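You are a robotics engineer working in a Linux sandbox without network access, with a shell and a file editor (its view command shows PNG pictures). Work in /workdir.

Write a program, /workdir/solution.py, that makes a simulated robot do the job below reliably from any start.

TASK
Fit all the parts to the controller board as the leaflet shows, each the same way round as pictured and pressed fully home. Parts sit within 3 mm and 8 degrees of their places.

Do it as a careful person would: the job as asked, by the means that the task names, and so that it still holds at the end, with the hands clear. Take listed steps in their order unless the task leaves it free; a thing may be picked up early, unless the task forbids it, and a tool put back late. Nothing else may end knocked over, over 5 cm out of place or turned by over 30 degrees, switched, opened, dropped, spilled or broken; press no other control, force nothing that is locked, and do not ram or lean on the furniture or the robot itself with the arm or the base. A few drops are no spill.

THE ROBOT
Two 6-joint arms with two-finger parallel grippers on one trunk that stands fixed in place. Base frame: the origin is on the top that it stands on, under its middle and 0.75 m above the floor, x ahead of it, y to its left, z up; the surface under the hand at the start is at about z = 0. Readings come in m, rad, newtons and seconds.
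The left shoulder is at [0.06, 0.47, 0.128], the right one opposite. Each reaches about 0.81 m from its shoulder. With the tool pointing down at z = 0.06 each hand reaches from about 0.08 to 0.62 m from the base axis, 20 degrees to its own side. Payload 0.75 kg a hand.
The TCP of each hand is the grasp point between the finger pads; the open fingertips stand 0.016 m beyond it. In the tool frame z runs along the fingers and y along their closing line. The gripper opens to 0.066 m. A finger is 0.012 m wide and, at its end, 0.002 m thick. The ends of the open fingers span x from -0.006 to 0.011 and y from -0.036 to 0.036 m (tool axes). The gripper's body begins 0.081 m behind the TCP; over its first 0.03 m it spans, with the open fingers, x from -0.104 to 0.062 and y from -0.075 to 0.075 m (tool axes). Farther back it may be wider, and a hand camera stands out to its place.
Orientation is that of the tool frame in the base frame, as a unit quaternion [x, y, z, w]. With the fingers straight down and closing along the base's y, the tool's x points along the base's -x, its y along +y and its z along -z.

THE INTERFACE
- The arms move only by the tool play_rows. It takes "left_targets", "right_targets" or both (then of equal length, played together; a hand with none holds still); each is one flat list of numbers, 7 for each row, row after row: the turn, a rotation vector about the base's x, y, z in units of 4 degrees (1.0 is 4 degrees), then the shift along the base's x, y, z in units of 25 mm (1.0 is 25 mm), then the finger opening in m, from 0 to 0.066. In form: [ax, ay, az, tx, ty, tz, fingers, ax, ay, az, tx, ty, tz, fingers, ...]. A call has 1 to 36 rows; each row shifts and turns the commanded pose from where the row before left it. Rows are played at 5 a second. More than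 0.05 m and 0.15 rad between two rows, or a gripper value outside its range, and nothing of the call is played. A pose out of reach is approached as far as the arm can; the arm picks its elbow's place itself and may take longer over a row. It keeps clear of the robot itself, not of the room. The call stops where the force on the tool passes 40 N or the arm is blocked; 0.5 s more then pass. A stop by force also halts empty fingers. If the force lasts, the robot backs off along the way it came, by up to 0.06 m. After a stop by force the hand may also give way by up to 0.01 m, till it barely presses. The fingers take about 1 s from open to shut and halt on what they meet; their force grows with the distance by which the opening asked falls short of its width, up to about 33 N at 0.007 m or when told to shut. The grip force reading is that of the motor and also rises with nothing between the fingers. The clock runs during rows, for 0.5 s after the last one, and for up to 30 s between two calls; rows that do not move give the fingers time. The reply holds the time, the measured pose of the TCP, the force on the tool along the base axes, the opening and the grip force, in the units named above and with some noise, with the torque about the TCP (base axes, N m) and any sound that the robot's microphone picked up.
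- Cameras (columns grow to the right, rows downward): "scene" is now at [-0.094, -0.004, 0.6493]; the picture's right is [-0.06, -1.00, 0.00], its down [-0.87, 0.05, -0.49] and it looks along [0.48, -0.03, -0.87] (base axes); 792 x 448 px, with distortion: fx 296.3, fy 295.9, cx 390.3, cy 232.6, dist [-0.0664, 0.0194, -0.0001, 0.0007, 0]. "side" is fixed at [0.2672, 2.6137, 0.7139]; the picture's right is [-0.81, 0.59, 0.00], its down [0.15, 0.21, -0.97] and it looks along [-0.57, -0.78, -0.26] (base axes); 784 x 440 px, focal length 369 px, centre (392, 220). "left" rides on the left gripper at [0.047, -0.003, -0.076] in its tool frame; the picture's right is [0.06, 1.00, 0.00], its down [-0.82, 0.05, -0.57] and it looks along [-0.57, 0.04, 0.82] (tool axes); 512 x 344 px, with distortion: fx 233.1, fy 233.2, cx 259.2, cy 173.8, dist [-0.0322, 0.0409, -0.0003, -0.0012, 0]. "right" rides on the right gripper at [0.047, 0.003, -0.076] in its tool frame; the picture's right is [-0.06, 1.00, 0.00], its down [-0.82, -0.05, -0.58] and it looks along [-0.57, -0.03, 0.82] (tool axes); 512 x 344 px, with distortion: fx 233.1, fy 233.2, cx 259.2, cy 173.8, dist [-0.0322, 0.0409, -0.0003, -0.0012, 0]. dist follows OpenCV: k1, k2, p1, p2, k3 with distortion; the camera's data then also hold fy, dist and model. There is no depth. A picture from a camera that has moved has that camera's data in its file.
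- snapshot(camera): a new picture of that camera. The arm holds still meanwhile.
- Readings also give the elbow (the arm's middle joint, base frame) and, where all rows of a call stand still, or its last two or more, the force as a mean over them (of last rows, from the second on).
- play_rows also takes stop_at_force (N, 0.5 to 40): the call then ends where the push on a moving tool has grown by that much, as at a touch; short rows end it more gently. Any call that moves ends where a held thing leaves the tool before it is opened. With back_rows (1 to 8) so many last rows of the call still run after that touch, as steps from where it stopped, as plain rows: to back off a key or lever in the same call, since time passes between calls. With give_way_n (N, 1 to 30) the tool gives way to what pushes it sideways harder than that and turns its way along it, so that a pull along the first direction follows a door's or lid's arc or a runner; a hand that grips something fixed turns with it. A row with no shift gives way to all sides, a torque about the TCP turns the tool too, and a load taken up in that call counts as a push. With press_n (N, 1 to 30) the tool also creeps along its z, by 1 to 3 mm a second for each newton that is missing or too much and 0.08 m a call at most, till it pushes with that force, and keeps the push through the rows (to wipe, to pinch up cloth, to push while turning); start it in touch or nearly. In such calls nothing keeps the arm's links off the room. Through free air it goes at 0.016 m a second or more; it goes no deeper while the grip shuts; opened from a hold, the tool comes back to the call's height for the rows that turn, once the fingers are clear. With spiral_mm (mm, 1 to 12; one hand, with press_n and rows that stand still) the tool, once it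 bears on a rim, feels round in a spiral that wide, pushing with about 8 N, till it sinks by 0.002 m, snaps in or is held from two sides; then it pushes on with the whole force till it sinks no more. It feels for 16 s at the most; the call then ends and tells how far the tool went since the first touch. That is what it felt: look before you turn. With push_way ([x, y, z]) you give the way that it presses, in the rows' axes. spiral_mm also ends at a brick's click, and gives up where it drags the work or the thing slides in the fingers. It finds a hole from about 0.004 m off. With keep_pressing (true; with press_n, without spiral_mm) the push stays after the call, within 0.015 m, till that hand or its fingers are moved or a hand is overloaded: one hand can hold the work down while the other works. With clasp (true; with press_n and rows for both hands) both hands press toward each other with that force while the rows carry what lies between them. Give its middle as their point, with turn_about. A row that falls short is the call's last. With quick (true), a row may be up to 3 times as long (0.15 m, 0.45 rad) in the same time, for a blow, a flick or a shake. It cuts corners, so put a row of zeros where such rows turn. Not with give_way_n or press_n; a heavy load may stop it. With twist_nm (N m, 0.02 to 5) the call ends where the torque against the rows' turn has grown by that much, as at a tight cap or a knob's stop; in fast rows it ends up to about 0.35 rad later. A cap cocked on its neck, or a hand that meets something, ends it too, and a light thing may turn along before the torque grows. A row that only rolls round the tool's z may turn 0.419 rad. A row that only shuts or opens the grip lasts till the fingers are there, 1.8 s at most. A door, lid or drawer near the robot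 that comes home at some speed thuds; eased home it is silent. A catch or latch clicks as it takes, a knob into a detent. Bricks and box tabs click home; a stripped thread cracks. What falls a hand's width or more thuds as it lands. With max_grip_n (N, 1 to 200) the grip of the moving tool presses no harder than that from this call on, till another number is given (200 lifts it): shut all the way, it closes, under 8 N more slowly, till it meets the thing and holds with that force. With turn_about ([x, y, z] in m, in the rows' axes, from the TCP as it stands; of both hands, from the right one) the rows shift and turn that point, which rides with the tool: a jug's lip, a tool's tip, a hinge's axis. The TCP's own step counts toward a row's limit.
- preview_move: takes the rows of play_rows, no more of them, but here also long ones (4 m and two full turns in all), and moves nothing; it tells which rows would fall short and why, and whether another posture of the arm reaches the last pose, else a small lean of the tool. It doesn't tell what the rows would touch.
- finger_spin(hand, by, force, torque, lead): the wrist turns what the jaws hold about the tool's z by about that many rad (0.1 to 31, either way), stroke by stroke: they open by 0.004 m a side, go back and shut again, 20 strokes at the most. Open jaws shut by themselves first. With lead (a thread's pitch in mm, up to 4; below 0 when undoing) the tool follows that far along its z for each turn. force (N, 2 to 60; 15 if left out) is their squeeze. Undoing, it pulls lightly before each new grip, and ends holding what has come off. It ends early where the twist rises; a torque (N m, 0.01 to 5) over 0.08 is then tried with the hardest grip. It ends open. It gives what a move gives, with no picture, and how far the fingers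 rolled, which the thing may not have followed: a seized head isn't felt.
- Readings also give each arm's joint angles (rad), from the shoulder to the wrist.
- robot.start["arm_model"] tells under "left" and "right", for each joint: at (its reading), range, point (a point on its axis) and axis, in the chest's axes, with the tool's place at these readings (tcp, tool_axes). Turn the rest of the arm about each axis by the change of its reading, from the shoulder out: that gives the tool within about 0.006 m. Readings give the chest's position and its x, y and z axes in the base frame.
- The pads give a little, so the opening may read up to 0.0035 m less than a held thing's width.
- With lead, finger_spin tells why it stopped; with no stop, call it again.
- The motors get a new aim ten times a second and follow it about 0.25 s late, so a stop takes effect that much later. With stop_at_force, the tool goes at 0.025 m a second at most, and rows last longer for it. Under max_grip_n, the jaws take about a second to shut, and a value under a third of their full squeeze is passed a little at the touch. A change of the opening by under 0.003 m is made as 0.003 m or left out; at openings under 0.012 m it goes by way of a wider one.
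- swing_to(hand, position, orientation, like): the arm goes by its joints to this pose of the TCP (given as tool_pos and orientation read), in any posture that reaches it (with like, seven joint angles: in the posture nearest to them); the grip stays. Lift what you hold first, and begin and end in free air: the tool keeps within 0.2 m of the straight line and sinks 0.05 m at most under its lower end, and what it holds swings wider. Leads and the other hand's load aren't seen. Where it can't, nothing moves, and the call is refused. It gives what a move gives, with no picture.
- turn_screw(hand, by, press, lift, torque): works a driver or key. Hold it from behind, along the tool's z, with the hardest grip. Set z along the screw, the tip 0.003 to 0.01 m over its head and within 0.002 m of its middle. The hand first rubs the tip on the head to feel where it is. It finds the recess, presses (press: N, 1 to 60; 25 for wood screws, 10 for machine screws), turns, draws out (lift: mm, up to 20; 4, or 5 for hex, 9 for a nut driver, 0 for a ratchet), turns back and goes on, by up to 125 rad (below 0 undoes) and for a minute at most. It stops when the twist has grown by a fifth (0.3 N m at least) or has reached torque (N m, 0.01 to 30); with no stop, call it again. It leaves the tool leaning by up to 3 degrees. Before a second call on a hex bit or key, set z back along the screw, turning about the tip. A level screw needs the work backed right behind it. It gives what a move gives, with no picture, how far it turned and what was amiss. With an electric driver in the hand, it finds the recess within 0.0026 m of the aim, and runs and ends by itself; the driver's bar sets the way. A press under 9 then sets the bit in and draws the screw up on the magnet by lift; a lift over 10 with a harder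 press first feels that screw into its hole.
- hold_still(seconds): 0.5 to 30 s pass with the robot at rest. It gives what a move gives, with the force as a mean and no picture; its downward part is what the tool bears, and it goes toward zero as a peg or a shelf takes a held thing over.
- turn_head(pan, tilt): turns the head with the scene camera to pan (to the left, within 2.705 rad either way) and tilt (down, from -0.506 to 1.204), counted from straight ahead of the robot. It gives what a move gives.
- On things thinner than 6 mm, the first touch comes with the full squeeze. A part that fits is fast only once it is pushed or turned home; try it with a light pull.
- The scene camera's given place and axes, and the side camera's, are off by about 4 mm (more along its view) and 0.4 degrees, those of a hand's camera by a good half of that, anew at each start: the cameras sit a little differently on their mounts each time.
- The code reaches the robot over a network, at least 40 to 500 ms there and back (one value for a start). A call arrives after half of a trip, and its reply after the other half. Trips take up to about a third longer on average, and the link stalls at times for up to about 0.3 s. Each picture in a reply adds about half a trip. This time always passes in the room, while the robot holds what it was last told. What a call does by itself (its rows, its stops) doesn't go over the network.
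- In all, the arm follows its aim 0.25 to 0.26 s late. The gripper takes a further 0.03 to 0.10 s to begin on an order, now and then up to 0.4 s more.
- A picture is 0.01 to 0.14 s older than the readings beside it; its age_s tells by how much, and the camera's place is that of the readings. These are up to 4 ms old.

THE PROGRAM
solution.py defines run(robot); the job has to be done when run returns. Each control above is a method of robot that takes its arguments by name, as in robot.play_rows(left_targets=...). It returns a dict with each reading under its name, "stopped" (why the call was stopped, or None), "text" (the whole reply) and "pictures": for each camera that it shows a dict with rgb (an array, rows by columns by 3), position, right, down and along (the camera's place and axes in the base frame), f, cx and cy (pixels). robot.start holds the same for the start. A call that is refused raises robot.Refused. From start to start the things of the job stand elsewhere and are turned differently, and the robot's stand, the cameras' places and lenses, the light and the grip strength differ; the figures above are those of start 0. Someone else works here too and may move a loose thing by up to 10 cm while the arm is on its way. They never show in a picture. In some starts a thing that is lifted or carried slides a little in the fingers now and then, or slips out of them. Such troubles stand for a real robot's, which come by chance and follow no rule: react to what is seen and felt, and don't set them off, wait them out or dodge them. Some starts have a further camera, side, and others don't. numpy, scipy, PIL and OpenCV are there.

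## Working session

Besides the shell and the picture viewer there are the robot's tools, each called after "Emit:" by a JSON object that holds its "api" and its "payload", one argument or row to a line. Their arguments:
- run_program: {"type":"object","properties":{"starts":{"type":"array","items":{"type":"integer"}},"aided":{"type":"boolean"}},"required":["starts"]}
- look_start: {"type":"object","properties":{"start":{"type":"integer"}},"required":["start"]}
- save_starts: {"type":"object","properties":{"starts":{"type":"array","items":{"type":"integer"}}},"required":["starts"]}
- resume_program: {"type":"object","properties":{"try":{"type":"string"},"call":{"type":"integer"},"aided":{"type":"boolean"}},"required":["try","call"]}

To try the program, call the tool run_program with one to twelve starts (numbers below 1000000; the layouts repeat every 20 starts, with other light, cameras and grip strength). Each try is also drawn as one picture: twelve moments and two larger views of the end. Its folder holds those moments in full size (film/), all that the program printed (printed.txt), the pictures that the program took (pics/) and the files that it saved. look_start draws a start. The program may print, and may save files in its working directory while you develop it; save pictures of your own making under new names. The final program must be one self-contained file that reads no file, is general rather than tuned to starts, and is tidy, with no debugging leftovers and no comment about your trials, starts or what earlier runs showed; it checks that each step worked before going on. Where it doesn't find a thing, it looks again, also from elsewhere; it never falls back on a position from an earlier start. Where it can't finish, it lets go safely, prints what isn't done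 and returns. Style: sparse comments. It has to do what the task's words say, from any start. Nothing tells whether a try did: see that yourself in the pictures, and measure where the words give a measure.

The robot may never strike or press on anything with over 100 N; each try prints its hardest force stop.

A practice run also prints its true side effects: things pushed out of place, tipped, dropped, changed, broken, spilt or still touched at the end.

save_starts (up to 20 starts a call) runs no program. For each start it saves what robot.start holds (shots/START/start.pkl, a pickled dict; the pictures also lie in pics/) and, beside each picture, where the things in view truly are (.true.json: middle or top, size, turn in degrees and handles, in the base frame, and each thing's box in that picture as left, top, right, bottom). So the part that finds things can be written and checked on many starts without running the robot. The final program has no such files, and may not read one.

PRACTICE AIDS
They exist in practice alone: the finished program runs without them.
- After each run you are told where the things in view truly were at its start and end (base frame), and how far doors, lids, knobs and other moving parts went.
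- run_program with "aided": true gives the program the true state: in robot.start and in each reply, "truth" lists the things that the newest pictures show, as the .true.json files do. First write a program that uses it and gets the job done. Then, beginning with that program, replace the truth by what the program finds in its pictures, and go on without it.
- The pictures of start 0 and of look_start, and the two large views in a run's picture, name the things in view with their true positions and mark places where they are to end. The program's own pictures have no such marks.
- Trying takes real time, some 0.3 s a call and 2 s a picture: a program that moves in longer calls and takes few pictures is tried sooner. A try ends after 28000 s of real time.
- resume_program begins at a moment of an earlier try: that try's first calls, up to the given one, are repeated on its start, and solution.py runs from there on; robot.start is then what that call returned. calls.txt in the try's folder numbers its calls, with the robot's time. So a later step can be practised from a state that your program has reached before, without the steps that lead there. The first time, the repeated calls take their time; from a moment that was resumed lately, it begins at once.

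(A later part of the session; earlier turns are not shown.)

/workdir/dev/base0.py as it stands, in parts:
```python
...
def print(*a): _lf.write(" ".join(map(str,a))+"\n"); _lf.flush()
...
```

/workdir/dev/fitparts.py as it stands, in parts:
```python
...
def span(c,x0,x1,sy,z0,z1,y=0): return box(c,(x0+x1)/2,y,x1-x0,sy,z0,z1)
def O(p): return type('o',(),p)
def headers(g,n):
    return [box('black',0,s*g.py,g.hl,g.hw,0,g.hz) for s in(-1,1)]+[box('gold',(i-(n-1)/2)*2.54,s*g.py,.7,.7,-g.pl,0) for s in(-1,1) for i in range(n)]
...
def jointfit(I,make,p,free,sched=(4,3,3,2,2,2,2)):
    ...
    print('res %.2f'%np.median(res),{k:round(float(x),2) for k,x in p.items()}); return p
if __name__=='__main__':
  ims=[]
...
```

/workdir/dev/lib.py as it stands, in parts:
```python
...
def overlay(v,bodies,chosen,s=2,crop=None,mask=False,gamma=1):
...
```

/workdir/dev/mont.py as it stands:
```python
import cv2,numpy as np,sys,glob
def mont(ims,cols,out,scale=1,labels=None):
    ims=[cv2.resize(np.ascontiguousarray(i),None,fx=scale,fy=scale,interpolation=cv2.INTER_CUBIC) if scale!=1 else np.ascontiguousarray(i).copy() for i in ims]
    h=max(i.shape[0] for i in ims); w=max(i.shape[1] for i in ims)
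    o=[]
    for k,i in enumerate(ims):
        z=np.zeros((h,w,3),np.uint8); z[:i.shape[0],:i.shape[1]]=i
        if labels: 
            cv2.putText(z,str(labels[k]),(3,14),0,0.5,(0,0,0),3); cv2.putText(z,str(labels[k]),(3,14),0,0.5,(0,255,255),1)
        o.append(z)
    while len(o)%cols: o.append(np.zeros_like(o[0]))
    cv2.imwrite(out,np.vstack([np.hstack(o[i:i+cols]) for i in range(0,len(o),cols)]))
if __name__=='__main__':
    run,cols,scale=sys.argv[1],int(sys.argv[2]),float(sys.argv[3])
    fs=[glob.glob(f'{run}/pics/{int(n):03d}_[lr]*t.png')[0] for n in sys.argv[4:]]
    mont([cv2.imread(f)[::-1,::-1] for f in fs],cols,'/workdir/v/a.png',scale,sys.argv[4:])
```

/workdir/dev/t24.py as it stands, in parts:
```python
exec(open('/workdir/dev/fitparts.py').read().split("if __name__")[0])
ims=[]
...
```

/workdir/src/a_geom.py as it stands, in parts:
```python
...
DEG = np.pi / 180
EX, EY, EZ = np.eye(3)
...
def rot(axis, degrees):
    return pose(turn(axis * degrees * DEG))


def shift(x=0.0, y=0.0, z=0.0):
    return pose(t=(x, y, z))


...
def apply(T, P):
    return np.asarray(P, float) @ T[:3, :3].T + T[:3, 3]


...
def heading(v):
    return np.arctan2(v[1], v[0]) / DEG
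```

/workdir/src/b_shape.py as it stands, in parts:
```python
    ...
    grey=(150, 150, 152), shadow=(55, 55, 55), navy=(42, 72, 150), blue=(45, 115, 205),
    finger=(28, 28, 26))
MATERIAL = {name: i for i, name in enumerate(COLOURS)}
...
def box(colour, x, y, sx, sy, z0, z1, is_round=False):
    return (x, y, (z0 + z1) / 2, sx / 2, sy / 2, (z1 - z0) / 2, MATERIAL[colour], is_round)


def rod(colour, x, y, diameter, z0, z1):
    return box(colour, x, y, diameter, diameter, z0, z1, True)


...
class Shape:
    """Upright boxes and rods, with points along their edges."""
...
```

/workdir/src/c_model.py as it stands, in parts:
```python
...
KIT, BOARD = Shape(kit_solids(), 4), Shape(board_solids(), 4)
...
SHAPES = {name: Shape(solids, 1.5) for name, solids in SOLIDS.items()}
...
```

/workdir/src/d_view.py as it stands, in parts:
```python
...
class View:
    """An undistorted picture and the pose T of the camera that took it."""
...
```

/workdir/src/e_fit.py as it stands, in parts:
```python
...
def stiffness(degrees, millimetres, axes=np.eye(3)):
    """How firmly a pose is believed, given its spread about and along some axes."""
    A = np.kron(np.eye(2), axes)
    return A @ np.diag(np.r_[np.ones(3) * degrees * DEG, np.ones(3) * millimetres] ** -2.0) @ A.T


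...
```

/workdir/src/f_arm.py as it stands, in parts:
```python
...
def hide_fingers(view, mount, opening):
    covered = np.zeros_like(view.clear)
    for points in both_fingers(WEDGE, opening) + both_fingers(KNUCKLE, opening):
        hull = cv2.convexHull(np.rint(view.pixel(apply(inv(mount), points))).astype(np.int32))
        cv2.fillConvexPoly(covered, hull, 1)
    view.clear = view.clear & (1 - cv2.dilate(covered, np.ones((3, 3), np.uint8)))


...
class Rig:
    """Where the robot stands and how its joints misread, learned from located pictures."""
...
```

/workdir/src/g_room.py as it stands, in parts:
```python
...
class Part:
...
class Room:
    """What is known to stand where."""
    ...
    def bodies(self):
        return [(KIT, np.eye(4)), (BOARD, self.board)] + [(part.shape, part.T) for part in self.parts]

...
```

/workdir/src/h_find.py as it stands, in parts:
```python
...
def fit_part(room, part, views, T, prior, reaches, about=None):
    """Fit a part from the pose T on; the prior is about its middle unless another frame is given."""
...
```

Emit:
{"api": "run_program", "payload": {
  "starts": [0,1,4,6,8,9,12,14,15,17,19,2],
  "aided": true
}}

```text
start 0: the program ran to its end; ended at 176 s after 94 calls; force stops 0; side effects: none; picture: runs/029_start0/film.png
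truly, at the start (base frame, m): processor module middle [0.275, 0.251, 0.008], turned 58.0 degrees; driver module middle [0.391, -0.205, 0.014], turned -174.0 degrees; driver module middle [0.364, 0.235, 0.012], turned 78.0 degrees; driver module middle [0.45, 0.158, 0.012], turned 78.0 degrees; plug-in relay middle [0.331, -0.193, 0.014], turned -53.0 degrees; plug-in relay middle [0.399, -0.328, 0.014], turned -55.0 degrees; blade fuse middle [0.312, 0.172, 0.008], turned -61.0 degrees; blade fuse middle [0.316, 0.076, 0.008], turned -145.0 degrees; terminal plug middle [0.343, -0.39, 0.007], turned -67.0 degrees; terminal plug middle [0.398, -0.374, 0.007], turned -156.0 degrees; terminal plug middle [0.316, -0.268, 0.013], turned -36.0 degrees; power plug middle [0.391, -0.268, 0.012], turned -21.0 degrees; speed knob middle [0.225, -0.216, 0.014], turned 58.0 degrees; controller board middle [0.325, -0.07, 0.023], turned -90.0 degrees; controller leaflet middle [0.579, -0.153, 0.133], turned -99.0 degrees; controller kit board middle [0.325, -0.07, 0.008], turned -90.0 degrees
truly, at the end (base frame, m): processor module middle [0.275, 0.251, 0.008], turned 58.0 degrees; driver module middle [0.391, -0.205, 0.014], turned -174.0 degrees; driver module middle [0.364, 0.235, 0.012], turned 78.0 degrees; driver module middle [0.45, 0.158, 0.012], turned 78.0 degrees; plug-in relay middle [0.331, -0.193, 0.014], turned -53.0 degrees; plug-in relay middle [0.399, -0.328, 0.014], turned -55.0 degrees; blade fuse middle [0.312, 0.172, 0.008], turned -61.0 degrees; blade fuse middle [0.316, 0.076, 0.008], turned -145.0 degrees; terminal plug middle [0.343, -0.39, 0.007], turned -67.0 degrees; terminal plug middle [0.398, -0.374, 0.007], turned -156.0 degrees; terminal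 plug middle [0.316, -0.268, 0.013], turned -36.0 degrees; power plug middle [0.391, -0.268, 0.012], turned -21.0 degrees; speed knob middle [0.225, -0.216, 0.014], turned 58.0 degrees; test lead middle [0.204, 0.437, 0.009]; test lead middle [0.288, 0.437, 0.009]; shirt tub middle [0.355, -0.605, 0.04], turned 180.0 degrees

start 1: the program ran to its end; ended at 217 s after 94 calls; force stops 0; side effects: none; picture: runs/029_start1/film.png
truly, at the start (base frame, m): processor module middle [0.407, 0.166, 0.014], turned -83.0 degrees; driver module middle [0.321, 0.124, 0.014], turned 90.0 degrees; driver module middle [0.349, -0.22, 0.014], turned -119.0 degrees; driver module middle [0.347, 0.192, 0.014], turned -102.0 degrees; plug-in relay middle [0.42, -0.065, 0.014], turned 157.0 degrees; plug-in relay middle [0.283, -0.353, 0.014], turned -1.0 degrees; blade fuse middle [0.352, 0.232, 0.002], turned 164.0 degrees; blade fuse middle [0.414, 0.226, 0.005], turned -166.0 degrees; terminal plug middle [0.422, -0.18, 0.013], turned -138.0 degrees; terminal plug middle [0.279, -0.194, 0.013], turned 62.0 degrees; terminal plug middle [0.301, -0.386, 0.007], turned -5.0 degrees; power plug middle [0.393, -0.377, 0.006], turned 153.0 degrees; speed knob middle [0.221, -0.195, 0.014], turned -123.0 degrees; controller board middle [0.325, -0.07, 0.023], turned -90.0 degrees; controller kit board middle [0.325, -0.07, 0.008], turned -90.0 degrees; controller leaflet middle [0.593, -0.167, 0.133], turned -94.0 degrees
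truly, at the end (base frame, m): processor module middle [0.407, 0.166, 0.014], turned -83.0 degrees; driver module middle [0.321, 0.124, 0.014], turned 90.0 degrees; driver module middle [0.349, -0.22, 0.014], turned -119.0 degrees; driver module middle [0.347, 0.192, 0.014], turned -102.0 degrees; plug-in relay middle [0.42, -0.065, 0.014], turned 157.0 degrees; plug-in relay middle [0.283, -0.353, 0.014], turned -1.0 degrees; blade fuse middle [0.352, 0.232, 0.002], turned 164.0 degrees; blade fuse middle [0.414, 0.226, 0.005], turned -166.0 degrees; terminal plug middle [0.422, -0.18, 0.013], turned -138.0 degrees; terminal plug middle [0.279, -0.194, 0.013], turned 62.0 degrees; terminal plug middle [0.301, -0.386, 0.007], turned -5.0 degrees; power plug middle [0.393, -0.377, 0.006], turned 153.0 degrees; speed knob middle [0.221, -0.195, 0.014], turned -123.0 degrees; test lead middle [0.204, 0.437, 0.009]; test lead middle [0.288, 0.437, 0.009]; shirt tub middle [0.355, -0.605, 0.04], turned -180.0 degrees

start 4: the program ran to its end; ended at 211 s after 94 calls; force stops 0; side effects: none; picture: runs/029_start4/film.png
truly, at the start (base frame, m): processor module middle [0.42, 0.129, 0.014], turned -91.0 degrees; driver module middle [0.372, 0.141, 0.014], turned 4.0 degrees; driver module middle [0.346, 0.061, 0.014], turned 106.0 degrees; driver module middle [0.296, 0.271, 0.012], turned -127.0 degrees; plug-in relay middle [0.378, -0.197, 0.014], turned -74.0 degrees; plug-in relay middle [0.423, -0.129, 0.014], turned 4.0 degrees; blade fuse middle [0.277, 0.052, 0.008], turned -15.0 degrees; blade fuse middle [0.28, 0.213, 0.008], turned 112.0 degrees; terminal plug middle [0.298, -0.289, 0.013], turned -164.0 degrees; terminal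 plug middle [0.412, -0.378, 0.007], turned 101.0 degrees; terminal plug middle [0.358, -0.276, 0.013], turned 80.0 degrees; power plug middle [0.333, -0.332, 0.012], turned -14.0 degrees; controller board middle [0.325, -0.07, 0.023], turned -90.0 degrees; controller kit board middle [0.325, -0.07, 0.008], turned -90.0 degrees; controller leaflet middle [0.609, -0.159, 0.133], turned -87.0 degrees; test lead middle [0.372, 0.437, 0.009]
truly, at the end (base frame, m): driver module middle [0.346, 0.061, 0.014], turned 106.0 degrees; plug-in relay middle [0.378, -0.197, 0.014], turned -74.0 degrees; plug-in relay middle [0.423, -0.129, 0.014], turned 4.0 degrees; blade fuse middle [0.277, 0.052, 0.008], turned -15.0 degrees; terminal plug middle [0.298, -0.289, 0.013], turned -164.0 degrees; terminal plug middle [0.412, -0.378, 0.007], turned 101.0 degrees; terminal plug middle [0.358, -0.276, 0.013], turned 80.0 degrees; power plug middle [0.333, -0.332, 0.012], turned -14.0 degrees; speed knob middle [0.209, -0.188, 0.008], turned -172.0 degrees; test lead middle [0.204, 0.437, 0.009]; test lead middle [0.288, 0.437, 0.009]; test lead middle [0.372, 0.437, 0.009]; shirt tub middle [0.355, -0.605, 0.04], turned 180.0 degrees; orange t-shirt middle [0.365, -0.614, 0.039], its own corners (two of the hem, then the upper outer ends) [[0.37, -0.533, 0.006], [0.388, -0.609, 0.005], [0.267, -0.63, 0.005], [0.438, -0.553, 0.007]], the middle of its top edge [0.312, -0.706, 0.006], 17% lying open; controller leaflet middle [0.609, -0.159, 0.133], turned -87.0 degrees; test lead middle [0.456, 0.437, 0.009]

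start 6: the program ran to its end; ended at 182 s after 94 calls; force stops 0; side effects: none; picture: runs/029_start6/film.png
truly, at the start (base frame, m): processor module middle [0.425, 0.172, 0.014], turned -140.0 degrees; driver module middle [0.302, 0.116, 0.014], turned 112.0 degrees; driver module middle [0.396, 0.241, 0.008], turned 75.0 degrees; driver module middle [0.283, 0.228, 0.01], turned 22.0 degrees; plug-in relay middle [0.275, -0.346, 0.014], turned -40.0 degrees; plug-in relay middle [0.321, -0.355, 0.014], turned 107.0 degrees; blade fuse middle [0.416, 0.09, 0.008], turned 107.0 degrees; blade fuse middle [0.361, 0.106, 0.008], turned 95.0 degrees; terminal plug middle [0.38, -0.333, 0.013], turned 0.0 degrees; terminal plug middle [0.394, -0.373, 0.008], turned -25.0 degrees; terminal plug middle [0.416, -0.231, 0.013], turned -156.0 degrees; power plug middle [0.414, -0.304, 0.012], turned 126.0 degrees; controller board middle [0.325, -0.07, 0.023], turned -90.0 degrees; controller kit board middle [0.325, -0.07, 0.008], turned -90.0 degrees; controller leaflet middle [0.561, -0.137, 0.133], turned -93.0 degrees; test lead middle [0.288, 0.437, 0.009]
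truly, at the end (base frame, m): processor module middle [0.425, 0.172, 0.014], turned -140.0 degrees; driver module middle [0.283, 0.228, 0.01], turned 22.0 degrees; plug-in relay middle [0.275, -0.346, 0.014], turned -40.0 degrees; plug-in relay middle [0.321, -0.355, 0.014], turned 107.0 degrees; blade fuse middle [0.416, 0.09, 0.008], turned 107.0 degrees; terminal plug middle [0.38, -0.333, 0.013], turned 0.0 degrees; terminal plug middle [0.394, -0.373, 0.008], turned -25.0 degrees; terminal plug middle [0.416, -0.231, 0.013], turned -156.0 degrees; speed knob middle [0.224, -0.013, 0.014], turned -178.0 degrees; test lead middle [0.204, 0.437, 0.009]; test lead middle [0.288, 0.437, 0.009]; test lead middle [0.372, 0.438, 0.009]; shirt tub middle [0.355, -0.605, 0.04], turned -180.0 degrees; controller leaflet middle [0.561, -0.137, 0.133], turned -93.0 degrees; orange t-shirt middle [0.365, -0.614, 0.039], its own corners (two of the hem, then the upper outer ends) [[0.37, -0.533, 0.006], [0.388, -0.609, 0.005], [0.267, -0.63, 0.005], [0.438, -0.553, 0.007]], the middle of its top edge [0.313, -0.706, 0.006], 17% lying open; controller board middle [0.325, -0.07, 0.023], turned -90.0 degrees
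truly, parts that move: brown mailer left inner wall turns from 90 (shut) to 0 (open) degrees: 0 at the start, 0 to 0 on the way, 0 at the end

start 8: the program ran to its end; ended at 170 s after 93 calls; force stops 0; side effects: none; picture: runs/029_start8/film.png
truly, at the start (base frame, m): processor module middle [0.389, 0.258, 0.008], turned 170.0 degrees; driver module middle [0.337, 0.067, 0.014], turned -141.0 degrees; driver module middle [0.42, 0.038, 0.014], turned 10.0 degrees; driver module middle [0.311, 0.231, 0.01], turned -55.0 degrees; plug-in relay middle [0.389, -0.271, 0.014], turned 136.0 degrees; plug-in relay middle [0.394, -0.353, 0.014], turned 25.0 degrees; blade fuse middle [0.313, 0.123, 0.008], turned 116.0 degrees; blade fuse middle [0.382, 0.059, 0.008], turned -70.0 degrees; terminal plug middle [0.304, -0.275, 0.013], turned 149.0 degrees; terminal plug middle [0.283, -0.392, 0.007], turned -25.0 degrees; terminal plug middle [0.311, -0.21, 0.013], turned -132.0 degrees; power plug middle [0.289, -0.334, 0.012], turned 80.0 degrees; speed knob middle [0.226, -0.011, 0.014], turned 54.0 degrees; controller board middle [0.325, -0.07, 0.023], turned -90.0 degrees; controller kit board middle [0.325, -0.07, 0.008], turned -90.0 degrees; controller leaflet middle [0.584, -0.071, 0.133], turned -101.0 degrees
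truly, at the end (base frame, m): processor module middle [0.389, 0.258, 0.008], turned 170.0 degrees; driver module middle [0.337, 0.067, 0.014], turned -141.0 degrees; driver module middle [0.42, 0.038, 0.014], turned 10.0 degrees; driver module middle [0.311, 0.231, 0.01], turned -55.0 degrees; plug-in relay middle [0.389, -0.271, 0.014], turned 136.0 degrees; plug-in relay middle [0.394, -0.353, 0.014], turned 25.0 degrees; blade fuse middle [0.313, 0.123, 0.008], turned 116.0 degrees; blade fuse middle [0.382, 0.059, 0.008], turned -70.0 degrees; terminal plug middle [0.304, -0.275, 0.013], turned 149.0 degrees; terminal plug middle [0.283, -0.392, 0.007], turned -25.0 degrees; terminal plug middle [0.311, -0.21, 0.013], turned -132.0 degrees; power plug middle [0.289, -0.334, 0.012], turned 80.0 degrees; speed knob middle [0.226, -0.011, 0.014], turned 54.0 degrees; test lead middle [0.204, 0.437, 0.009]; test lead middle [0.288, 0.437, 0.009]; shirt tub middle [0.355, -0.605, 0.04], turned -180.0 degrees

start 9: the program ran to its end; ended at 219 s after 95 calls; force stops 0; side effects: none; picture: runs/029_start9/film.png
truly, at the start (base frame, m): processor module middle [0.326, 0.295, 0.016], turned -64.0 degrees; driver module middle [0.327, 0.229, 0.014], turned 94.0 degrees; driver module middle [0.347, 0.356, 0.012], turned -83.0 degrees; driver module middle [0.371, 0.157, 0.014], turned 162.0 degrees; plug-in relay middle [0.419, -0.12, 0.014], turned -70.0 degrees; plug-in relay middle [0.317, -0.25, 0.014], turned -150.0 degrees; blade fuse middle [0.42, 0.364, 0.002], turned -36.0 degrees; terminal plug middle [0.311, -0.305, 0.007], turned -130.0 degrees; terminal plug middle [0.409, -0.296, 0.007], turned -88.0 degrees; terminal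 plug middle [0.423, 0.15, 0.013], turned 54.0 degrees; power plug middle [0.353, -0.093, 0.012], turned -19.0 degrees; controller board middle [0.325, 0.03, 0.023], turned -90.0 degrees; controller kit board middle [0.325, 0.03, 0.008], turned -90.0 degrees; controller leaflet middle [0.599, 0.101, 0.133], turned -86.0 degrees; test lead middle [0.372, 0.537, 0.009]; test lead middle [0.288, 0.537, 0.009]
truly, at the end (base frame, m): plug-in relay middle [0.419, -0.12, 0.014], turned -70.0 degrees; plug-in relay middle [0.317, -0.25, 0.014], turned -150.0 degrees; terminal plug middle [0.311, -0.305, 0.007], turned -130.0 degrees; terminal plug middle [0.409, -0.296, 0.007], turned -88.0 degrees; power plug middle [0.353, -0.093, 0.012], turned -19.0 degrees; speed knob middle [0.236, -0.125, 0.014], turned -83.0 degrees; shirt tub middle [0.355, -0.505, 0.04], turned 180.0 degrees; orange t-shirt middle [0.365, -0.514, 0.039], its own corners (two of the hem, then the upper outer ends) [[0.37, -0.433, 0.006], [0.388, -0.509, 0.005], [0.267, -0.53, 0.005], [0.438, -0.453, 0.007]], the middle of its top edge [0.312, -0.606, 0.006], 17% lying open; test lead middle [0.204, 0.537, 0.009]; test lead middle [0.288, 0.537, 0.009]; test lead middle [0.372, 0.537, 0.009]; controller board middle [0.325, 0.03, 0.023], turned -90.0 degrees; controller kit board middle [0.325, 0.03, 0.008], turned -90.0 degrees; badge board middle [0.293, -0.22, -0.269], turned -90.0 degrees; test lead middle [0.456, 0.537, 0.009]; lead board middle [0.456, 0.568, 0.003], turned 0.0 degrees
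truly, parts that move: brown mailer front wall turns from 90 (shut) to 0 (open) degrees: 0 at the start, 0 to 0 on the way, 0 at the end

start 12: the program ran to its end; ended at 178 s after 95 calls; force stops 0; side effects: none; picture: runs/029_start12/film.png
truly, at the start (base frame, m): processor module middle [0.387, 0.2, 0.018], turned -90.0 degrees; driver module middle [0.315, 0.389, 0.012], turned 179.0 degrees; driver module middle [0.37, 0.305, 0.014], turned -133.0 degrees; driver module middle [0.354, 0.222, 0.014], turned 81.0 degrees; plug-in relay middle [0.424, 0.022, 0.014], turned -111.0 degrees; plug-in relay middle [0.27, -0.239, 0.014], turned 124.0 degrees; blade fuse middle [0.401, 0.362, 0.002], turned 88.0 degrees; blade fuse middle [0.42, 0.157, 0.008], turned 148.0 degrees; terminal plug middle [0.283, 0.16, 0.013], turned -30.0 degrees; terminal plug middle [0.326, -0.251, 0.013], turned 163.0 degrees; terminal plug middle [0.322, -0.295, 0.007], turned -120.0 degrees; power plug middle [0.269, -0.183, 0.012], turned -100.0 degrees; speed knob middle [0.207, 0.007, 0.008], turned -145.0 degrees; controller board middle [0.325, 0.03, 0.023], turned -90.0 degrees; controller kit board middle [0.325, 0.03, 0.008], turned -90.0 degrees; controller leaflet middle [0.577, 0.105, 0.133], turned -95.0 degrees
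truly, at the end (base frame, m): processor module middle [0.387, 0.2, 0.018], turned -90.0 degrees; driver module middle [0.315, 0.389, 0.012], turned 179.0 degrees; driver module middle [0.37, 0.305, 0.014], turned -133.0 degrees; driver module middle [0.354, 0.222, 0.014], turned 81.0 degrees; plug-in relay middle [0.424, 0.022, 0.014], turned -111.0 degrees; plug-in relay middle [0.27, -0.239, 0.014], turned 124.0 degrees; blade fuse middle [0.401, 0.362, 0.002], turned 88.0 degrees; blade fuse middle [0.42, 0.157, 0.008], turned 148.0 degrees; terminal plug middle [0.283, 0.16, 0.013], turned -30.0 degrees; terminal plug middle [0.326, -0.251, 0.013], turned 163.0 degrees; terminal plug middle [0.322, -0.295, 0.007], turned -120.0 degrees; power plug middle [0.269, -0.183, 0.012], turned -100.0 degrees; speed knob middle [0.207, 0.007, 0.008], turned -145.0 degrees; shirt tub middle [0.355, -0.505, 0.04], turned -180.0 degrees; orange t-shirt middle [0.365, -0.514, 0.039], its own corners (two of the hem, then the upper outer ends) [[0.37, -0.433, 0.006], [0.388, -0.509, 0.005], [0.267, -0.53, 0.005], [0.438, -0.453, 0.007]], the middle of its top edge [0.313, -0.606, 0.006], 17% lying open; test lead middle [0.204, 0.537, 0.009]

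start 14: the program ran to its end; ended at 215 s after 95 calls; force stops 0; side effects: none; picture: runs/029_start14/film.png
truly, at the start (base frame, m): processor module middle [0.284, 0.353, 0.008], turned 2.0 degrees; driver module middle [0.418, 0.208, 0.014], turned 153.0 degrees; driver module middle [0.375, 0.311, 0.014], turned 36.0 degrees; driver module middle [0.31, 0.255, 0.014], turned -63.0 degrees; plug-in relay middle [0.345, -0.231, 0.014], turned 116.0 degrees; plug-in relay middle [0.423, -0.122, 0.014], turned 3.0 degrees; blade fuse middle [0.292, 0.231, 0.008], turned 84.0 degrees; blade fuse middle [0.379, 0.347, 0.002], turned -6.0 degrees; terminal plug middle [0.414, -0.174, 0.013], turned -169.0 degrees; terminal plug middle [0.301, -0.274, 0.008], turned 34.0 degrees; terminal plug middle [0.369, -0.284, 0.007], turned -37.0 degrees; power plug middle [0.302, -0.102, 0.012], turned 165.0 degrees; controller board middle [0.325, 0.03, 0.023], turned -90.0 degrees; controller kit board middle [0.325, 0.03, 0.008], turned -90.0 degrees; controller leaflet middle [0.571, -0.019, 0.133], turned -90.0 degrees; test lead middle [0.372, 0.538, 0.009]
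truly, at the end (base frame, m): plug-in relay middle [0.345, -0.231, 0.014], turned 116.0 degrees; plug-in relay middle [0.423, -0.122, 0.014], turned 3.0 degrees; terminal plug middle [0.414, -0.174, 0.013], turned -169.0 degrees; terminal plug middle [0.301, -0.274, 0.008], turned 34.0 degrees; terminal plug middle [0.369, -0.284, 0.007], turned -37.0 degrees; power plug middle [0.248, -0.093, 0.012], turned 161.0 degrees; speed knob middle [0.248, -0.159, 0.014], turned 118.0 degrees; shirt tub middle [0.355, -0.505, 0.04], turned -180.0 degrees; orange t-shirt middle [0.365, -0.514, 0.039], its own corners (two of the hem, then the upper outer ends) [[0.37, -0.433, 0.006], [0.388, -0.509, 0.005], [0.267, -0.53, 0.005], [0.438, -0.453, 0.007]], the middle of its top edge [0.313, -0.606, 0.006], 17% lying open; test lead middle [0.204, 0.537, 0.009]; test lead middle [0.288, 0.537, 0.009]; test lead middle [0.372, 0.538, 0.009]; controller board middle [0.325, 0.03, 0.023], turned -90.0 degrees; controller kit board middle [0.325, 0.03, 0.008], turned -90.0 degrees; controller leaflet middle [0.571, -0.019, 0.133], turned -90.0 degrees; badge board middle [0.293, -0.22, -0.269], turned -90.0 degrees

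start 15: the program ran to its end; ended at 195 s after 93 calls; force stops 0; side effects: none; picture: runs/029_start15/film.png
truly, at the start (base frame, m): processor module middle [0.331, 0.202, 0.014], turned 2.0 degrees; driver module middle [0.277, 0.11, 0.023], turned 92.0 degrees; driver module middle [0.404, 0.157, 0.014], turned -37.0 degrees; driver module middle [0.378, 0.251, 0.008], turned -154.0 degrees; plug-in relay middle [0.323, -0.394, 0.008], turned 32.0 degrees; plug-in relay middle [0.338, -0.203, 0.014], turned -96.0 degrees; blade fuse middle [0.382, 0.056, 0.008], turned 163.0 degrees; blade fuse middle [0.3, 0.051, 0.008], turned 147.0 degrees; terminal plug middle [0.409, -0.239, 0.013], turned 177.0 degrees; terminal plug middle [0.274, -0.4, 0.007], turned 65.0 degrees; power plug middle [0.37, -0.367, 0.006], turned -167.0 degrees; controller board middle [0.325, -0.07, 0.023], turned -90.0 degrees; controller kit board middle [0.325, -0.07, 0.008], turned -90.0 degrees; controller leaflet middle [0.595, 0.048, 0.133], turned -90.0 degrees; test lead middle [0.288, 0.437, 0.009]; test lead middle [0.372, 0.438, 0.009]
truly, at the end (base frame, m): processor module middle [0.331, 0.202, 0.014], turned 2.0 degrees; plug-in relay middle [0.323, -0.394, 0.008], turned 32.0 degrees; plug-in relay middle [0.338, -0.203, 0.014], turned -96.0 degrees; terminal plug middle [0.274, -0.4, 0.007], turned 65.0 degrees; speed knob middle [0.2, -0.058, 0.008], turned 95.0 degrees; test lead middle [0.204, 0.437, 0.009]; test lead middle [0.288, 0.437, 0.009]; shirt tub middle [0.355, -0.605, 0.04], turned -180.0 degrees; orange t-shirt middle [0.365, -0.614, 0.039], its own corners (two of the hem, then the upper outer ends) [[0.37,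 -0.533, 0.006], [0.388, -0.609, 0.005], [0.267, -0.63, 0.005], [0.438, -0.553, 0.007]], the middle of its top edge [0.313, -0.706, 0.006], 17% lying open; test lead middle [0.372, 0.438, 0.009]; test lead middle [0.456, 0.438, 0.009]; controller board middle [0.325, -0.07, 0.023], turned -90.0 degrees; controller kit board middle [0.325, -0.07, 0.008], turned -90.0 degrees; lead board middle [0.456, 0.468, 0.003], turned 0.0 degrees; banana plug middle [0.435, 0.56, 0.012], turned 0.0 degrees; banana plug middle [0.477, 0.56, 0.012], turned 0.0 degrees

start 17: the program ran to its end; ended at 211 s after 95 calls; force stops 0; side effects: none; picture: runs/029_start17/film.png
truly, at the start (base frame, m): processor module middle [0.367, 0.255, 0.016], turned 75.0 degrees; driver module middle [0.302, 0.315, 0.014], turned -13.0 degrees; driver module middle [0.359, 0.347, 0.01], turned -147.0 degrees; driver module middle [0.399, 0.379, 0.012], turned -174.0 degrees; plug-in relay middle [0.317, -0.297, 0.008], turned 46.0 degrees; blade fuse middle [0.333, 0.17, 0.008], turned 6.0 degrees; blade fuse middle [0.412, 0.083, 0.008], turned 88.0 degrees; terminal plug middle [0.295, -0.119, 0.013], turned 33.0 degrees; terminal plug middle [0.29, -0.228, 0.013], turned 45.0 degrees; power plug middle [0.366, -0.27, 0.006], turned -164.0 degrees; controller board middle [0.325, 0.03, 0.023], turned -90.0 degrees; controller kit board middle [0.325, 0.03, 0.008], turned -90.0 degrees; controller leaflet middle [0.556, 0.107, 0.133], turned -90.0 degrees; test lead middle [0.288, 0.537, 0.009]; test lead middle [0.372, 0.538, 0.009]; test lead middle [0.204, 0.537, 0.009]
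truly, at the end (base frame, m): plug-in relay middle [0.317, -0.297, 0.008], turned 46.0 degrees; plug-in relay middle [0.417, -0.258, 0.014], turned -95.0 degrees; terminal plug middle [0.295, -0.119, 0.013], turned 33.0 degrees; terminal plug middle [0.29, -0.228, 0.013], turned 45.0 degrees; terminal plug middle [0.421, -0.15, 0.013], turned -160.0 degrees; power plug middle [0.366, -0.27, 0.006], turned -164.0 degrees; shirt tub middle [0.355, -0.505, 0.04], turned -180.0 degrees; orange t-shirt middle [0.365, -0.514, 0.039], its own corners (two of the hem, then the upper outer ends) [[0.37, -0.433, 0.006], [0.388, -0.509, 0.005], [0.267, -0.53, 0.005], [0.438, -0.453, 0.007]], the middle of its top edge [0.313, -0.606, 0.006], 17% lying open; test lead middle [0.204, 0.537, 0.009]; test lead middle [0.288, 0.537, 0.009]; test lead middle [0.372, 0.538, 0.009]; controller board middle [0.325, 0.03, 0.023], turned -90.0 degrees; controller kit board middle [0.325, 0.03, 0.008], turned -90.0 degrees; test lead middle [0.456, 0.538, 0.009]; lead board middle [0.456, 0.568, 0.003], turned 0.0 degrees; test lead middle [0.54, 0.537, 0.009]

start 19: the program ran to its end; ended at 175 s after 94 calls; force stops 0; side effects: none; picture: runs/029_start19/film.png
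truly, at the start (base frame, m): processor module middle [0.39, 0.245, 0.008], turned 136.0 degrees; driver module middle [0.319, 0.139, 0.014], turned -55.0 degrees; driver module middle [0.358, 0.142, 0.014], turned 64.0 degrees; driver module middle [0.415, 0.14, 0.014], turned 51.0 degrees; plug-in relay middle [0.424, 0.019, 0.014], turned -100.0 degrees; plug-in relay middle [0.398, -0.355, 0.014], turned -4.0 degrees; blade fuse middle [0.296, 0.26, 0.002], turned 172.0 degrees; blade fuse middle [0.424, 0.089, 0.008], turned -176.0 degrees; terminal plug middle [0.287, -0.383, 0.007], turned -155.0 degrees; terminal plug middle [0.372, -0.209, 0.013], turned 92.0 degrees; terminal plug middle [0.36, -0.342, 0.013], turned -32.0 degrees; power plug middle [0.388, -0.401, 0.006], turned -177.0 degrees; speed knob middle [0.204, -0.231, 0.008], turned -88.0 degrees; controller board middle [0.325, -0.07, 0.023], turned -90.0 degrees; controller kit board middle [0.325, -0.07, 0.008], turned -90.0 degrees; controller leaflet middle [0.586, -0.168, 0.133], turned -94.0 degrees
truly, at the end (base frame, m): processor module middle [0.39, 0.245, 0.008], turned 136.0 degrees; driver module middle [0.319, 0.139, 0.014], turned -55.0 degrees; driver module middle [0.358, 0.142, 0.014], turned 64.0 degrees; driver module middle [0.415, 0.14, 0.014], turned 51.0 degrees; plug-in relay middle [0.424, 0.019, 0.014], turned -100.0 degrees; plug-in relay middle [0.398, -0.355, 0.014], turned -4.0 degrees; blade fuse middle [0.296, 0.26, 0.002], turned 172.0 degrees; blade fuse middle [0.424, 0.089, 0.008], turned -176.0 degrees; terminal plug middle [0.287, -0.383, 0.007], turned -155.0 degrees; terminal plug middle [0.372, -0.209, 0.013], turned 92.0 degrees; terminal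 plug middle [0.36, -0.342, 0.013], turned -32.0 degrees; power plug middle [0.388, -0.401, 0.006], turned -177.0 degrees; speed knob middle [0.204, -0.231, 0.008], turned -88.0 degrees; test lead middle [0.204, 0.437, 0.009]; test lead middle [0.288, 0.437, 0.009]; shirt tub middle [0.355, -0.605, 0.04], turned -180.0 degrees

start 2: the program ran to its end; ended at 169 s after 93 calls; force stops 0; side effects: none; picture: runs/029_start2/film.png
truly, at the start (base frame, m): processor module middle [0.346, 0.26, 0.008], turned 118.0 degrees; driver module middle [0.426, 0.07, 0.014], turned 163.0 degrees; driver module middle [0.276, 0.255, 0.008], turned 42.0 degrees; driver module middle [0.453, -0.049, 0.012], turned 96.0 degrees; plug-in relay middle [0.335, 0.068, 0.014], turned 24.0 degrees; plug-in relay middle [0.279, -0.212, 0.014], turned 103.0 degrees; blade fuse middle [0.31, 0.238, 0.002], turned -52.0 degrees; blade fuse middle [0.405, 0.206, 0.008], turned 108.0 degrees; terminal plug middle [0.302, -0.331, 0.013], turned 1.0 degrees; terminal plug middle [0.423, -0.239, 0.013], turned 104.0 degrees; terminal plug middle [0.364, -0.242, 0.013], turned 9.0 degrees; power plug middle [0.39, -0.201, 0.012], turned 163.0 degrees; speed knob middle [0.244, -0.248, 0.014], turned 104.0 degrees; controller board middle [0.325, -0.07, 0.023], turned -90.0 degrees; controller kit board middle [0.325, -0.07, 0.008], turned -90.0 degrees; controller leaflet middle [0.556, -0.064, 0.133], turned -91.0 degrees
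truly, at the end (base frame, m): processor module middle [0.346, 0.26, 0.008], turned 118.0 degrees; driver module middle [0.426, 0.07, 0.014], turned 163.0 degrees; driver module middle [0.276, 0.255, 0.008], turned 42.0 degrees; driver module middle [0.453, -0.049, 0.012], turned 96.0 degrees; plug-in relay middle [0.335, 0.068, 0.014], turned 24.0 degrees; plug-in relay middle [0.279, -0.212, 0.014], turned 103.0 degrees; blade fuse middle [0.31, 0.238, 0.002], turned -52.0 degrees; blade fuse middle [0.405, 0.206, 0.008], turned 108.0 degrees; terminal plug middle [0.302, -0.331, 0.013], turned 1.0 degrees; terminal plug middle [0.423, -0.239, 0.013], turned 104.0 degrees; terminal plug middle [0.364, -0.242, 0.013], turned 9.0 degrees; power plug middle [0.39, -0.201, 0.012], turned 163.0 degrees; speed knob middle [0.244, -0.248, 0.014], turned 104.0 degrees; test lead middle [0.204, 0.437, 0.009]; test lead middle [0.288, 0.437, 0.009]; test lead middle [0.372, 0.438, 0.009]
```

```bash
cd /workdir; for d in runs/029_*; do echo $d $(head -1 $d/log.txt) $(grep -c False $d/log.txt) $(grep -E "TROUBLE|STOP|Error" $d/log.txt | head -3) $(tail -1 $d/log.txt); done; grep -v travel runs/029_start17/log.txt | cut -c1-150; du -sh runs; df -h /workdir | tail -1
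```

```text
runs/029_start0 37 travel right free 1.00 height 0 q [ 0.7 -0.5 2.2 0. 1.4 0.7] 4 180 END calls 94 t 176.10
runs/029_start1 37 travel right free 1.00 height 0 q [ 0.7 -0.5 2.2 0. 1.4 0.7] 2 202 END calls 94 t 216.70
runs/029_start12 25 travel right free 1.00 height 0 q [ 0.7 -0.5 2.2 0.1 1.4 0.7] 2 184 END calls 95 t 178.30
runs/029_start14 33 travel right free 1.00 height 0 q [ 0.7 -0.5 2.2 -0. 1.4 0.7] 4 200 END calls 95 t 213.80
runs/029_start15 37 travel right free 1.00 height 0 q [ 0.7 -0.5 2.2 -0. 1.4 0.7] 3 195 END calls 93 t 193.90
runs/029_start17 33 travel right free 1.00 height 0 q [ 0.7 -0.5 2.2 0. 1.4 0.7] 4 200 END calls 95 t 210.80
runs/029_start19 36 travel right free 1.00 height 0 q [ 0.7 -0.5 2.2 -0.1 1.4 0.7] 3 183 END calls 94 t 174.90
runs/029_start2 33 travel right free 1.00 height 0 q [ 0.7 -0.5 2.2 -0. 1.4 0.7] 1 178 END calls 93 t 168.90
runs/029_start4 37 travel right free 1.00 height 0 q [ 0.7 -0.5 2.2 0.1 1.4 0.7] 2 197 END calls 94 t 209.80
runs/029_start6 33 travel right free 1.00 height 0 q [ 0.7 -0.5 2.2 0.1 1.5 0.7] 2 186 END calls 94 t 181.90
runs/029_start8 34 travel right free 1.00 height 0 q [ 0.7 -0.5 2.2 0. 1.4 0.7] 2 171 END calls 93 t 170.30
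runs/029_start9 32 travel right free 1.00 height 0 q [ 0.7 -0.5 2.2 -0. 1.4 0.7] 4 213 END calls 95 t 218.00
  69 20 views 13 parts
  79 driver [-349.    74.9   12. ] [(np.False_, np.float64(0.0), array([ 79., -44., 104.])), (True, np.float64(0.55), array([-77., -47., 105.]))]
  88 driver [-317.    34.9   10. ] [(True, np.float64(0.56), array([-78., -48., 102.])), (np.False_, np.float64(0.31), array([ 48., -77., 105.]))]
  99 driver [-285.   -22.1   14. ] [(True, np.float64(0.53), array([ 46., -77., 100.])), (True, np.float64(0.58), array([-76., -47., 103.]))]
 109 processor [-225.    42.9   16. ] [(True, np.float64(0.57), array([-81., -49., 102.])), (True, np.float64(0.52), array([ 50., -78., 103.]))]
 120 blue fuse [-140.     8.9    8. ] [(True, np.float64(0.61), array([ 49., -78., 104.])), (True, np.float64(0.5), array([-92.,  -0., 102.]))]
 137 knob [ -92.  -114.1   11. ] [(True, np.float64(0.51), array([-91.,  -1., 103.])), (True, np.float64(0.54), array([  5., -93., 103.]))]
 151 blue fuse [-53.   87.9   8. ] [(True, np.float64(0.59), array([  3., -92.,  98.])), (True, np.float64(0.53), array([-93.,  -1., 102.]))]
 162 terminal [149.  -29.1  13. ] [(True, np.float64(0.55), array([-88.,  -4.,  98.])), (True, np.float64(0.51), array([ -1., -96.,  98.]))]
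 170 terminal [180.   96.9  13. ] [(True, np.float64(0.51), array([ -2., -93., 100.])), (True, np.float64(0.55), array([ 92.,  -1., 104.]))]
 178 terminal [258.  -34.1  13. ] [(True, np.float64(0.47), array([ 94.,   0., 106.])), (True, np.float64(0.57), array([ -1., -96., 102.]))]
 185 relay [288.   92.9  14. ] [(True, np.float64(0.59), array([ -6., -95., 100.])), (True, np.float64(0.54), array([ 94.,   1., 106.]))]
 194 power [300.   41.9   6. ] [(True, np.float64(0.56), array([ -3., -92., 104.])), (False, np.float64(0.36), array([-93.,   1., 100.]))]
 200 relay [327.   -7.1   8. ] [(np.False_, np.float64(0.34), array([-95.,   6., 102.])), (True, np.float64(0.61), array([-47., -79., 105.]))]
 200 END calls 95 t 210.80
1.3G	runs
/dev/vda        252G  3.0G   79G   4% /
```

```bash
cd /workdir && export OMP_NUM_THREADS=1 && cat > dev/data.py <<'E'
from lib import *
import os
STARTS=[0,1,2,4,6,8,9,12,14,15,17,19]
def load(s):
    out,r,parts,leaf=pickle.load(open(f'/workdir/runs/029_start{s}/data.pkl','rb')); rig=Rig(); rig.__dict__.update(r); room=Room(rig); room.leaflet=leaf; S=[]; C={}
    for d in out:
        v=View(d['pic']); v.T=d['T']; hide_fingers(v,d['mount'],d['width']); v.located=d['ok']; v.d=d
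        (S if d['spot'] is None else C.setdefault(tuple(d['spot']),[])).append(v)
    P=[]
    for n,T in parts:
        p=Part(n,T); p.views=C.get(tuple(p.middle),[]); P.append(p)
    f=f'/workdir/dev/gt{s}.pkl'
    if os.path.exists(f):
        for p,(n,T) in zip(P,pickle.load(open(f,'rb'))): p.name,p.shape,p.T=n,SHAPES[n],T
    return room,S,P
E
cat > dev/t26.py <<'E'
from data import *
for s in map(int,sys.argv[1:]):
    if os.path.exists(f'dev/gt{s}.pkl'): os.remove(f'dev/gt{s}.pkl')
    room,S,P=load(s); ims=[]; lab=[]
    for p in P:
        c=p.middle; yaw=heading(p.T[:3,0]); tilt=np.arccos(p.T[2,2].clip(-1,1))/DEG; H=[(p.name,rot(EZ,yaw)@rot(EX,k*tilt)) for k in(1,-1)]
        if 'fuse' in p.name: H+=[('red fuse',R) for n,R in H]
        if p.name=='power': H=[('power',rot(EZ,yaw+a)@rot(EY,k*90)) for a in range(0,360,90) for k in(1,)]
        if p.name=='knob' and tilt>9: H=[('knob',rot(EZ,a)@rot(EY,90)) for a in range(0,360,20)]
        if p.name=='processor' and 0<tilt<30: H+=[(p.name,rot(EZ,yaw)@rot(EY,k*tilt)) for k in(1,-1)]
        F=[(fit_part(room,Part(n,None),p.views,shift(*c)@R@shift(*-SHAPES[n].centre),stiffness(5,2),(6,4,3,2,2)),n) for n,R in H]
        f,n=max(F,key=lambda a:a[0].support); p.name,p.shape,p.T=n,SHAPES[n],f.T
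        lab.append('%d %s %.2f'%(s,n[:5],f.quality)); ims.append(overlay(p.views[0],room.bodies()+[(p.shape,p.T)],[2],1.6,(c,100),gamma=.8))
    pickle.dump([(p.name,p.T) for p in P],open(f'dev/gt{s}.pkl','wb')); mont(ims,13,f'v/gt{s}.png',1,lab)
E
(python3 dev/t26.py 0 1 2 4 6 8 & python3 dev/t26.py 9 12 14 15 17 19; wait); python3 -c "
import cv2,numpy as np
cv2.imwrite('v/a.png',np.vstack([cv2.imread(f'v/gt{s}.png') for s in (0,1,6,9,12,14,17,19)]))"
```

```text
(no output)
```

View /workdir/v/a.png

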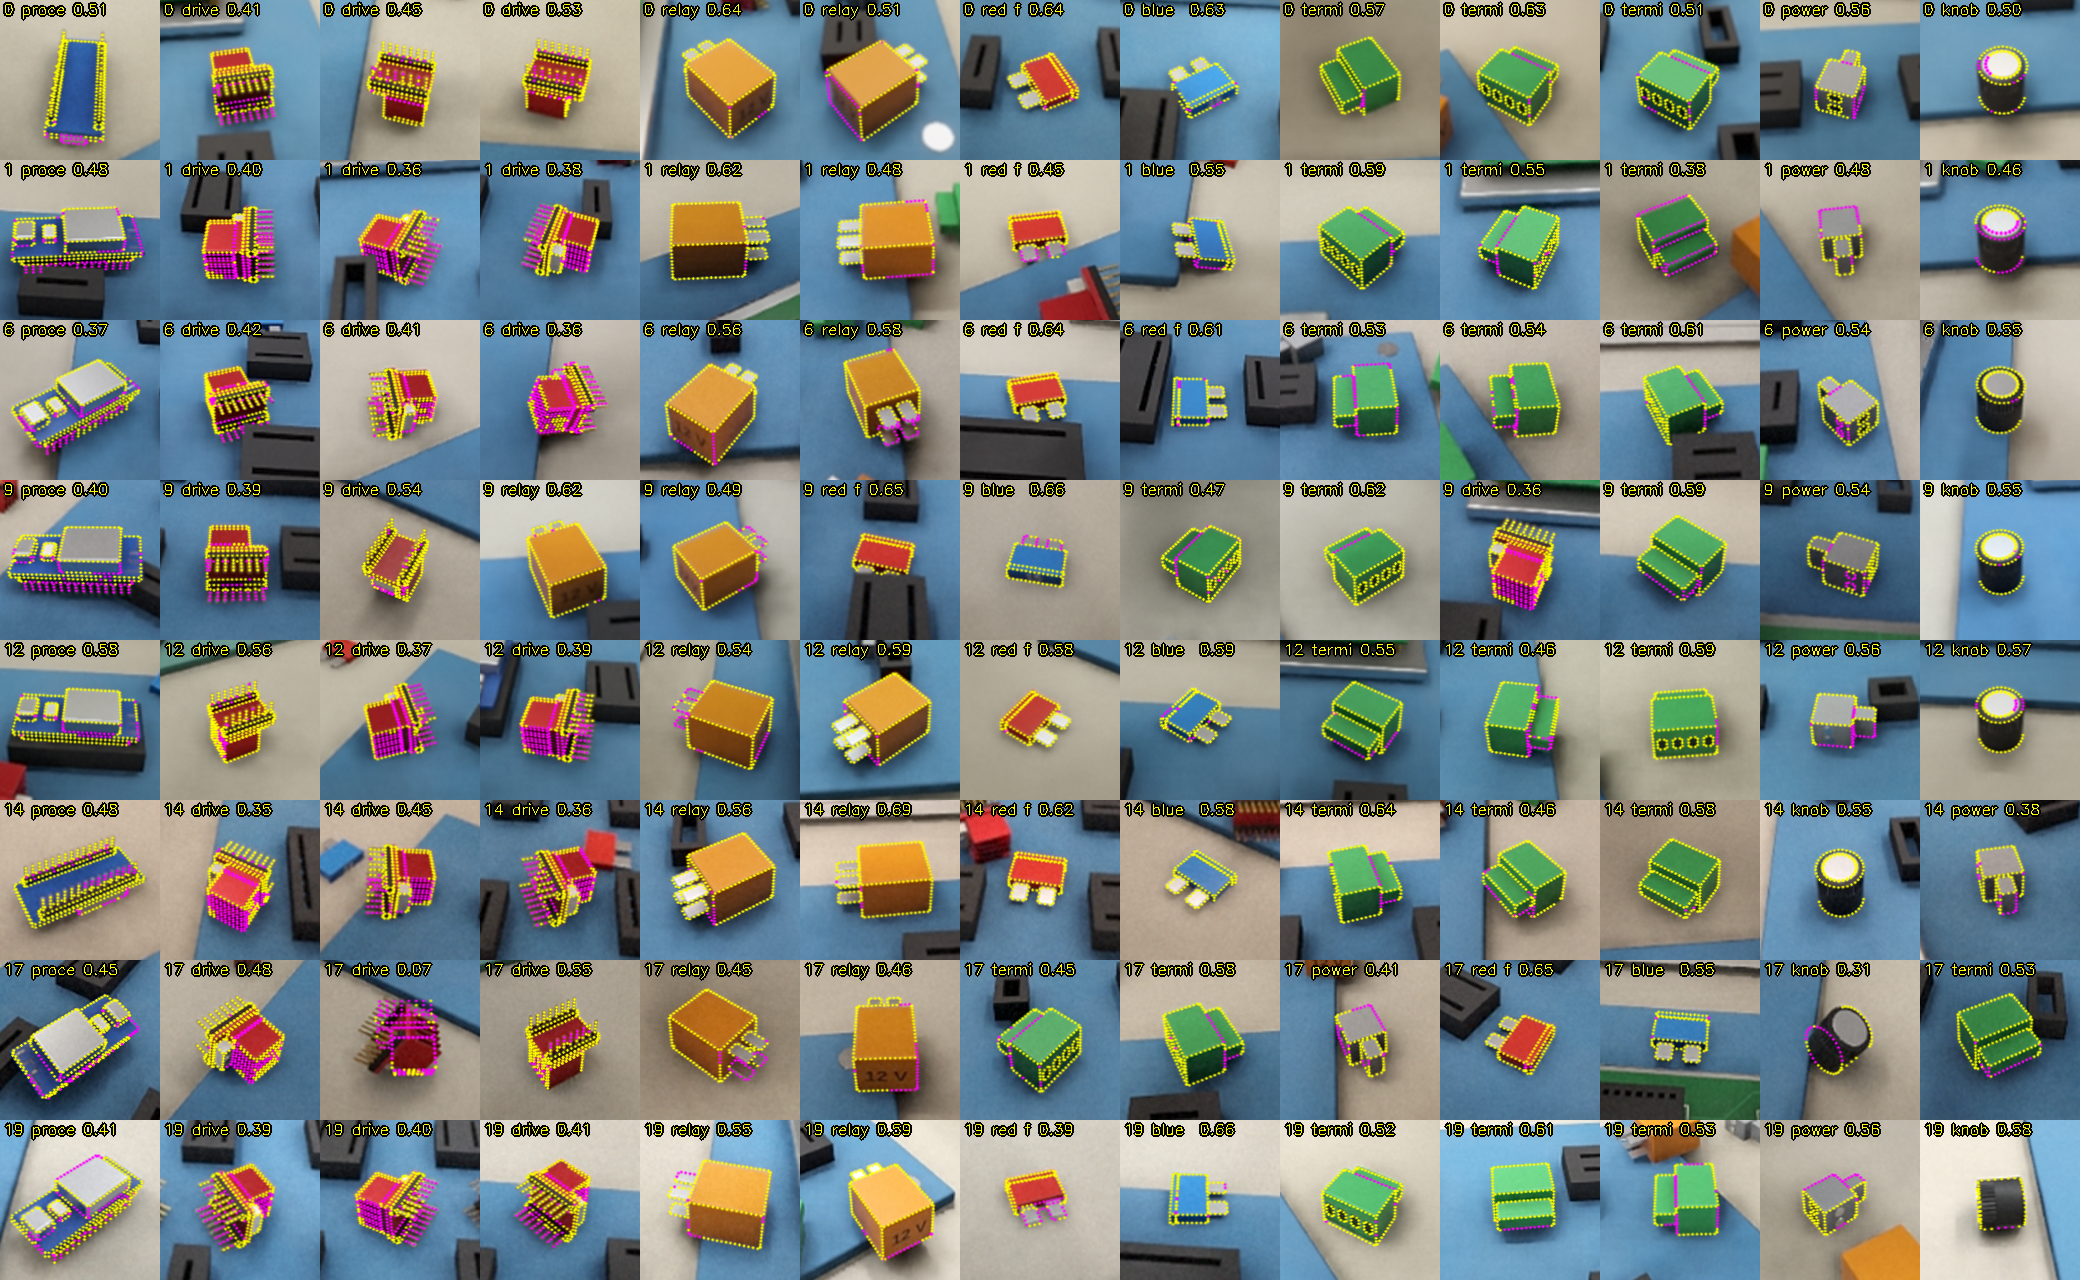

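```bash
cd /workdir && export OMP_NUM_THREADS=1 && sed -i 's/    finger=(28, 28, 26))/    maroon=(85, 18, 20))/' src/b_shape.py && cat > dev/t27.py <<'E'
exec(open('/workdir/dev/fitparts.py').read().split("if __name__")[0])
import data
ALL=[p for s in data.STARTS for p in data.load(s)[2] if p.name in('knob','driver') and all(v.located for v in p.views)]
def knob(p): g=O(p); return [rod('black',0,0,g.d,0,g.h),rod('metal',0,0,g.c,g.h,g.h+g.ch)]
def driver2(p):
    g=O(p); return [box('red',0,0,g.bl,g.bw,g.hz,g.bz),span('red',g.s0,g.s1,g.sw,g.bz,g.sz),span('metal',g.u0,g.u1,g.uw,g.bz,g.uz)]+headers(g,8)+[span('maroon',g.s0-.04,g.s1+.04,g.gw,g.gz,g.sz+.04,k*g.gp) for k in(-1.5,-.5,.5,1.5)]
ims=[]
for name,make,p,free in[('knob',knob,dict(d=17,h=15.5,c=13,ch=.5),'d h c ch'),('driver',driver2,dict(py=6.35,hl=20.1,hw=2.4,hz=2.4,pl=6,bl=20.2,bw=15,bz=4,s0=-4.6,s1=9.4,sw=12.8,sz=17.05,u0=-9.7,u1=-5.2,uw=8.8,uz=8.35,gw=1.7,gz=7,gp=2.9),'hl hw hz pl bl bw bz s0 s1 sw sz u0 u1 uw uz gw gz gp')]:
    I=[[q.views,q.T] for q in ALL if q.name==name][:14]
    p=jointfit(I,make,p,free.split(),(3,3,2,2,2)); sh=Shape(make(p),1.5)
    print([round(float(apply(T,sh.corners)[...,2].min()),1) for V,T in I])
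    for V,T in I[:6]: ims.append(overlay(V[1],[(KIT,np.eye(4)),(sh,T)],[1],4,(apply(T,sh.centre),64),gamma=.6))
mont(ims,6,'v/a.png')
E
python3 dev/t27.py
```

```text
res 0.14 {'d': 16.64, 'h': 15.8, 'c': 13.16, 'ch': 0.41}
[6.3, 6.5, 6.3, 0.9, 5.9, 6.1, 6.3, 0.2, 6.1, -0.3, 2.6, -0.1]
res 0.20 {'py': 6.35, 'hl': 20.05, 'hw': 2.05, 'hz': 2.23, 'pl': 6.0, 'bl': 20.09, 'bw': 14.76, 'bz': 3.94, 's0': -4.55, 's1': 9.43, 'sw': 12.71, 'sz': 16.95, 'u0': -9.7, 'u1': -5.07, 'uw': 8.82, 'uz': 8.44, 'gw': 1.47, 'gz': 7.29, 'gp': 2.99}
[6.1, -0.8, 6.4, 6.4, 6.2, 6.2, -0.7, 0.1, 6.5, 6.0, 6.4, 0.4, 6.1, 6.2]
```

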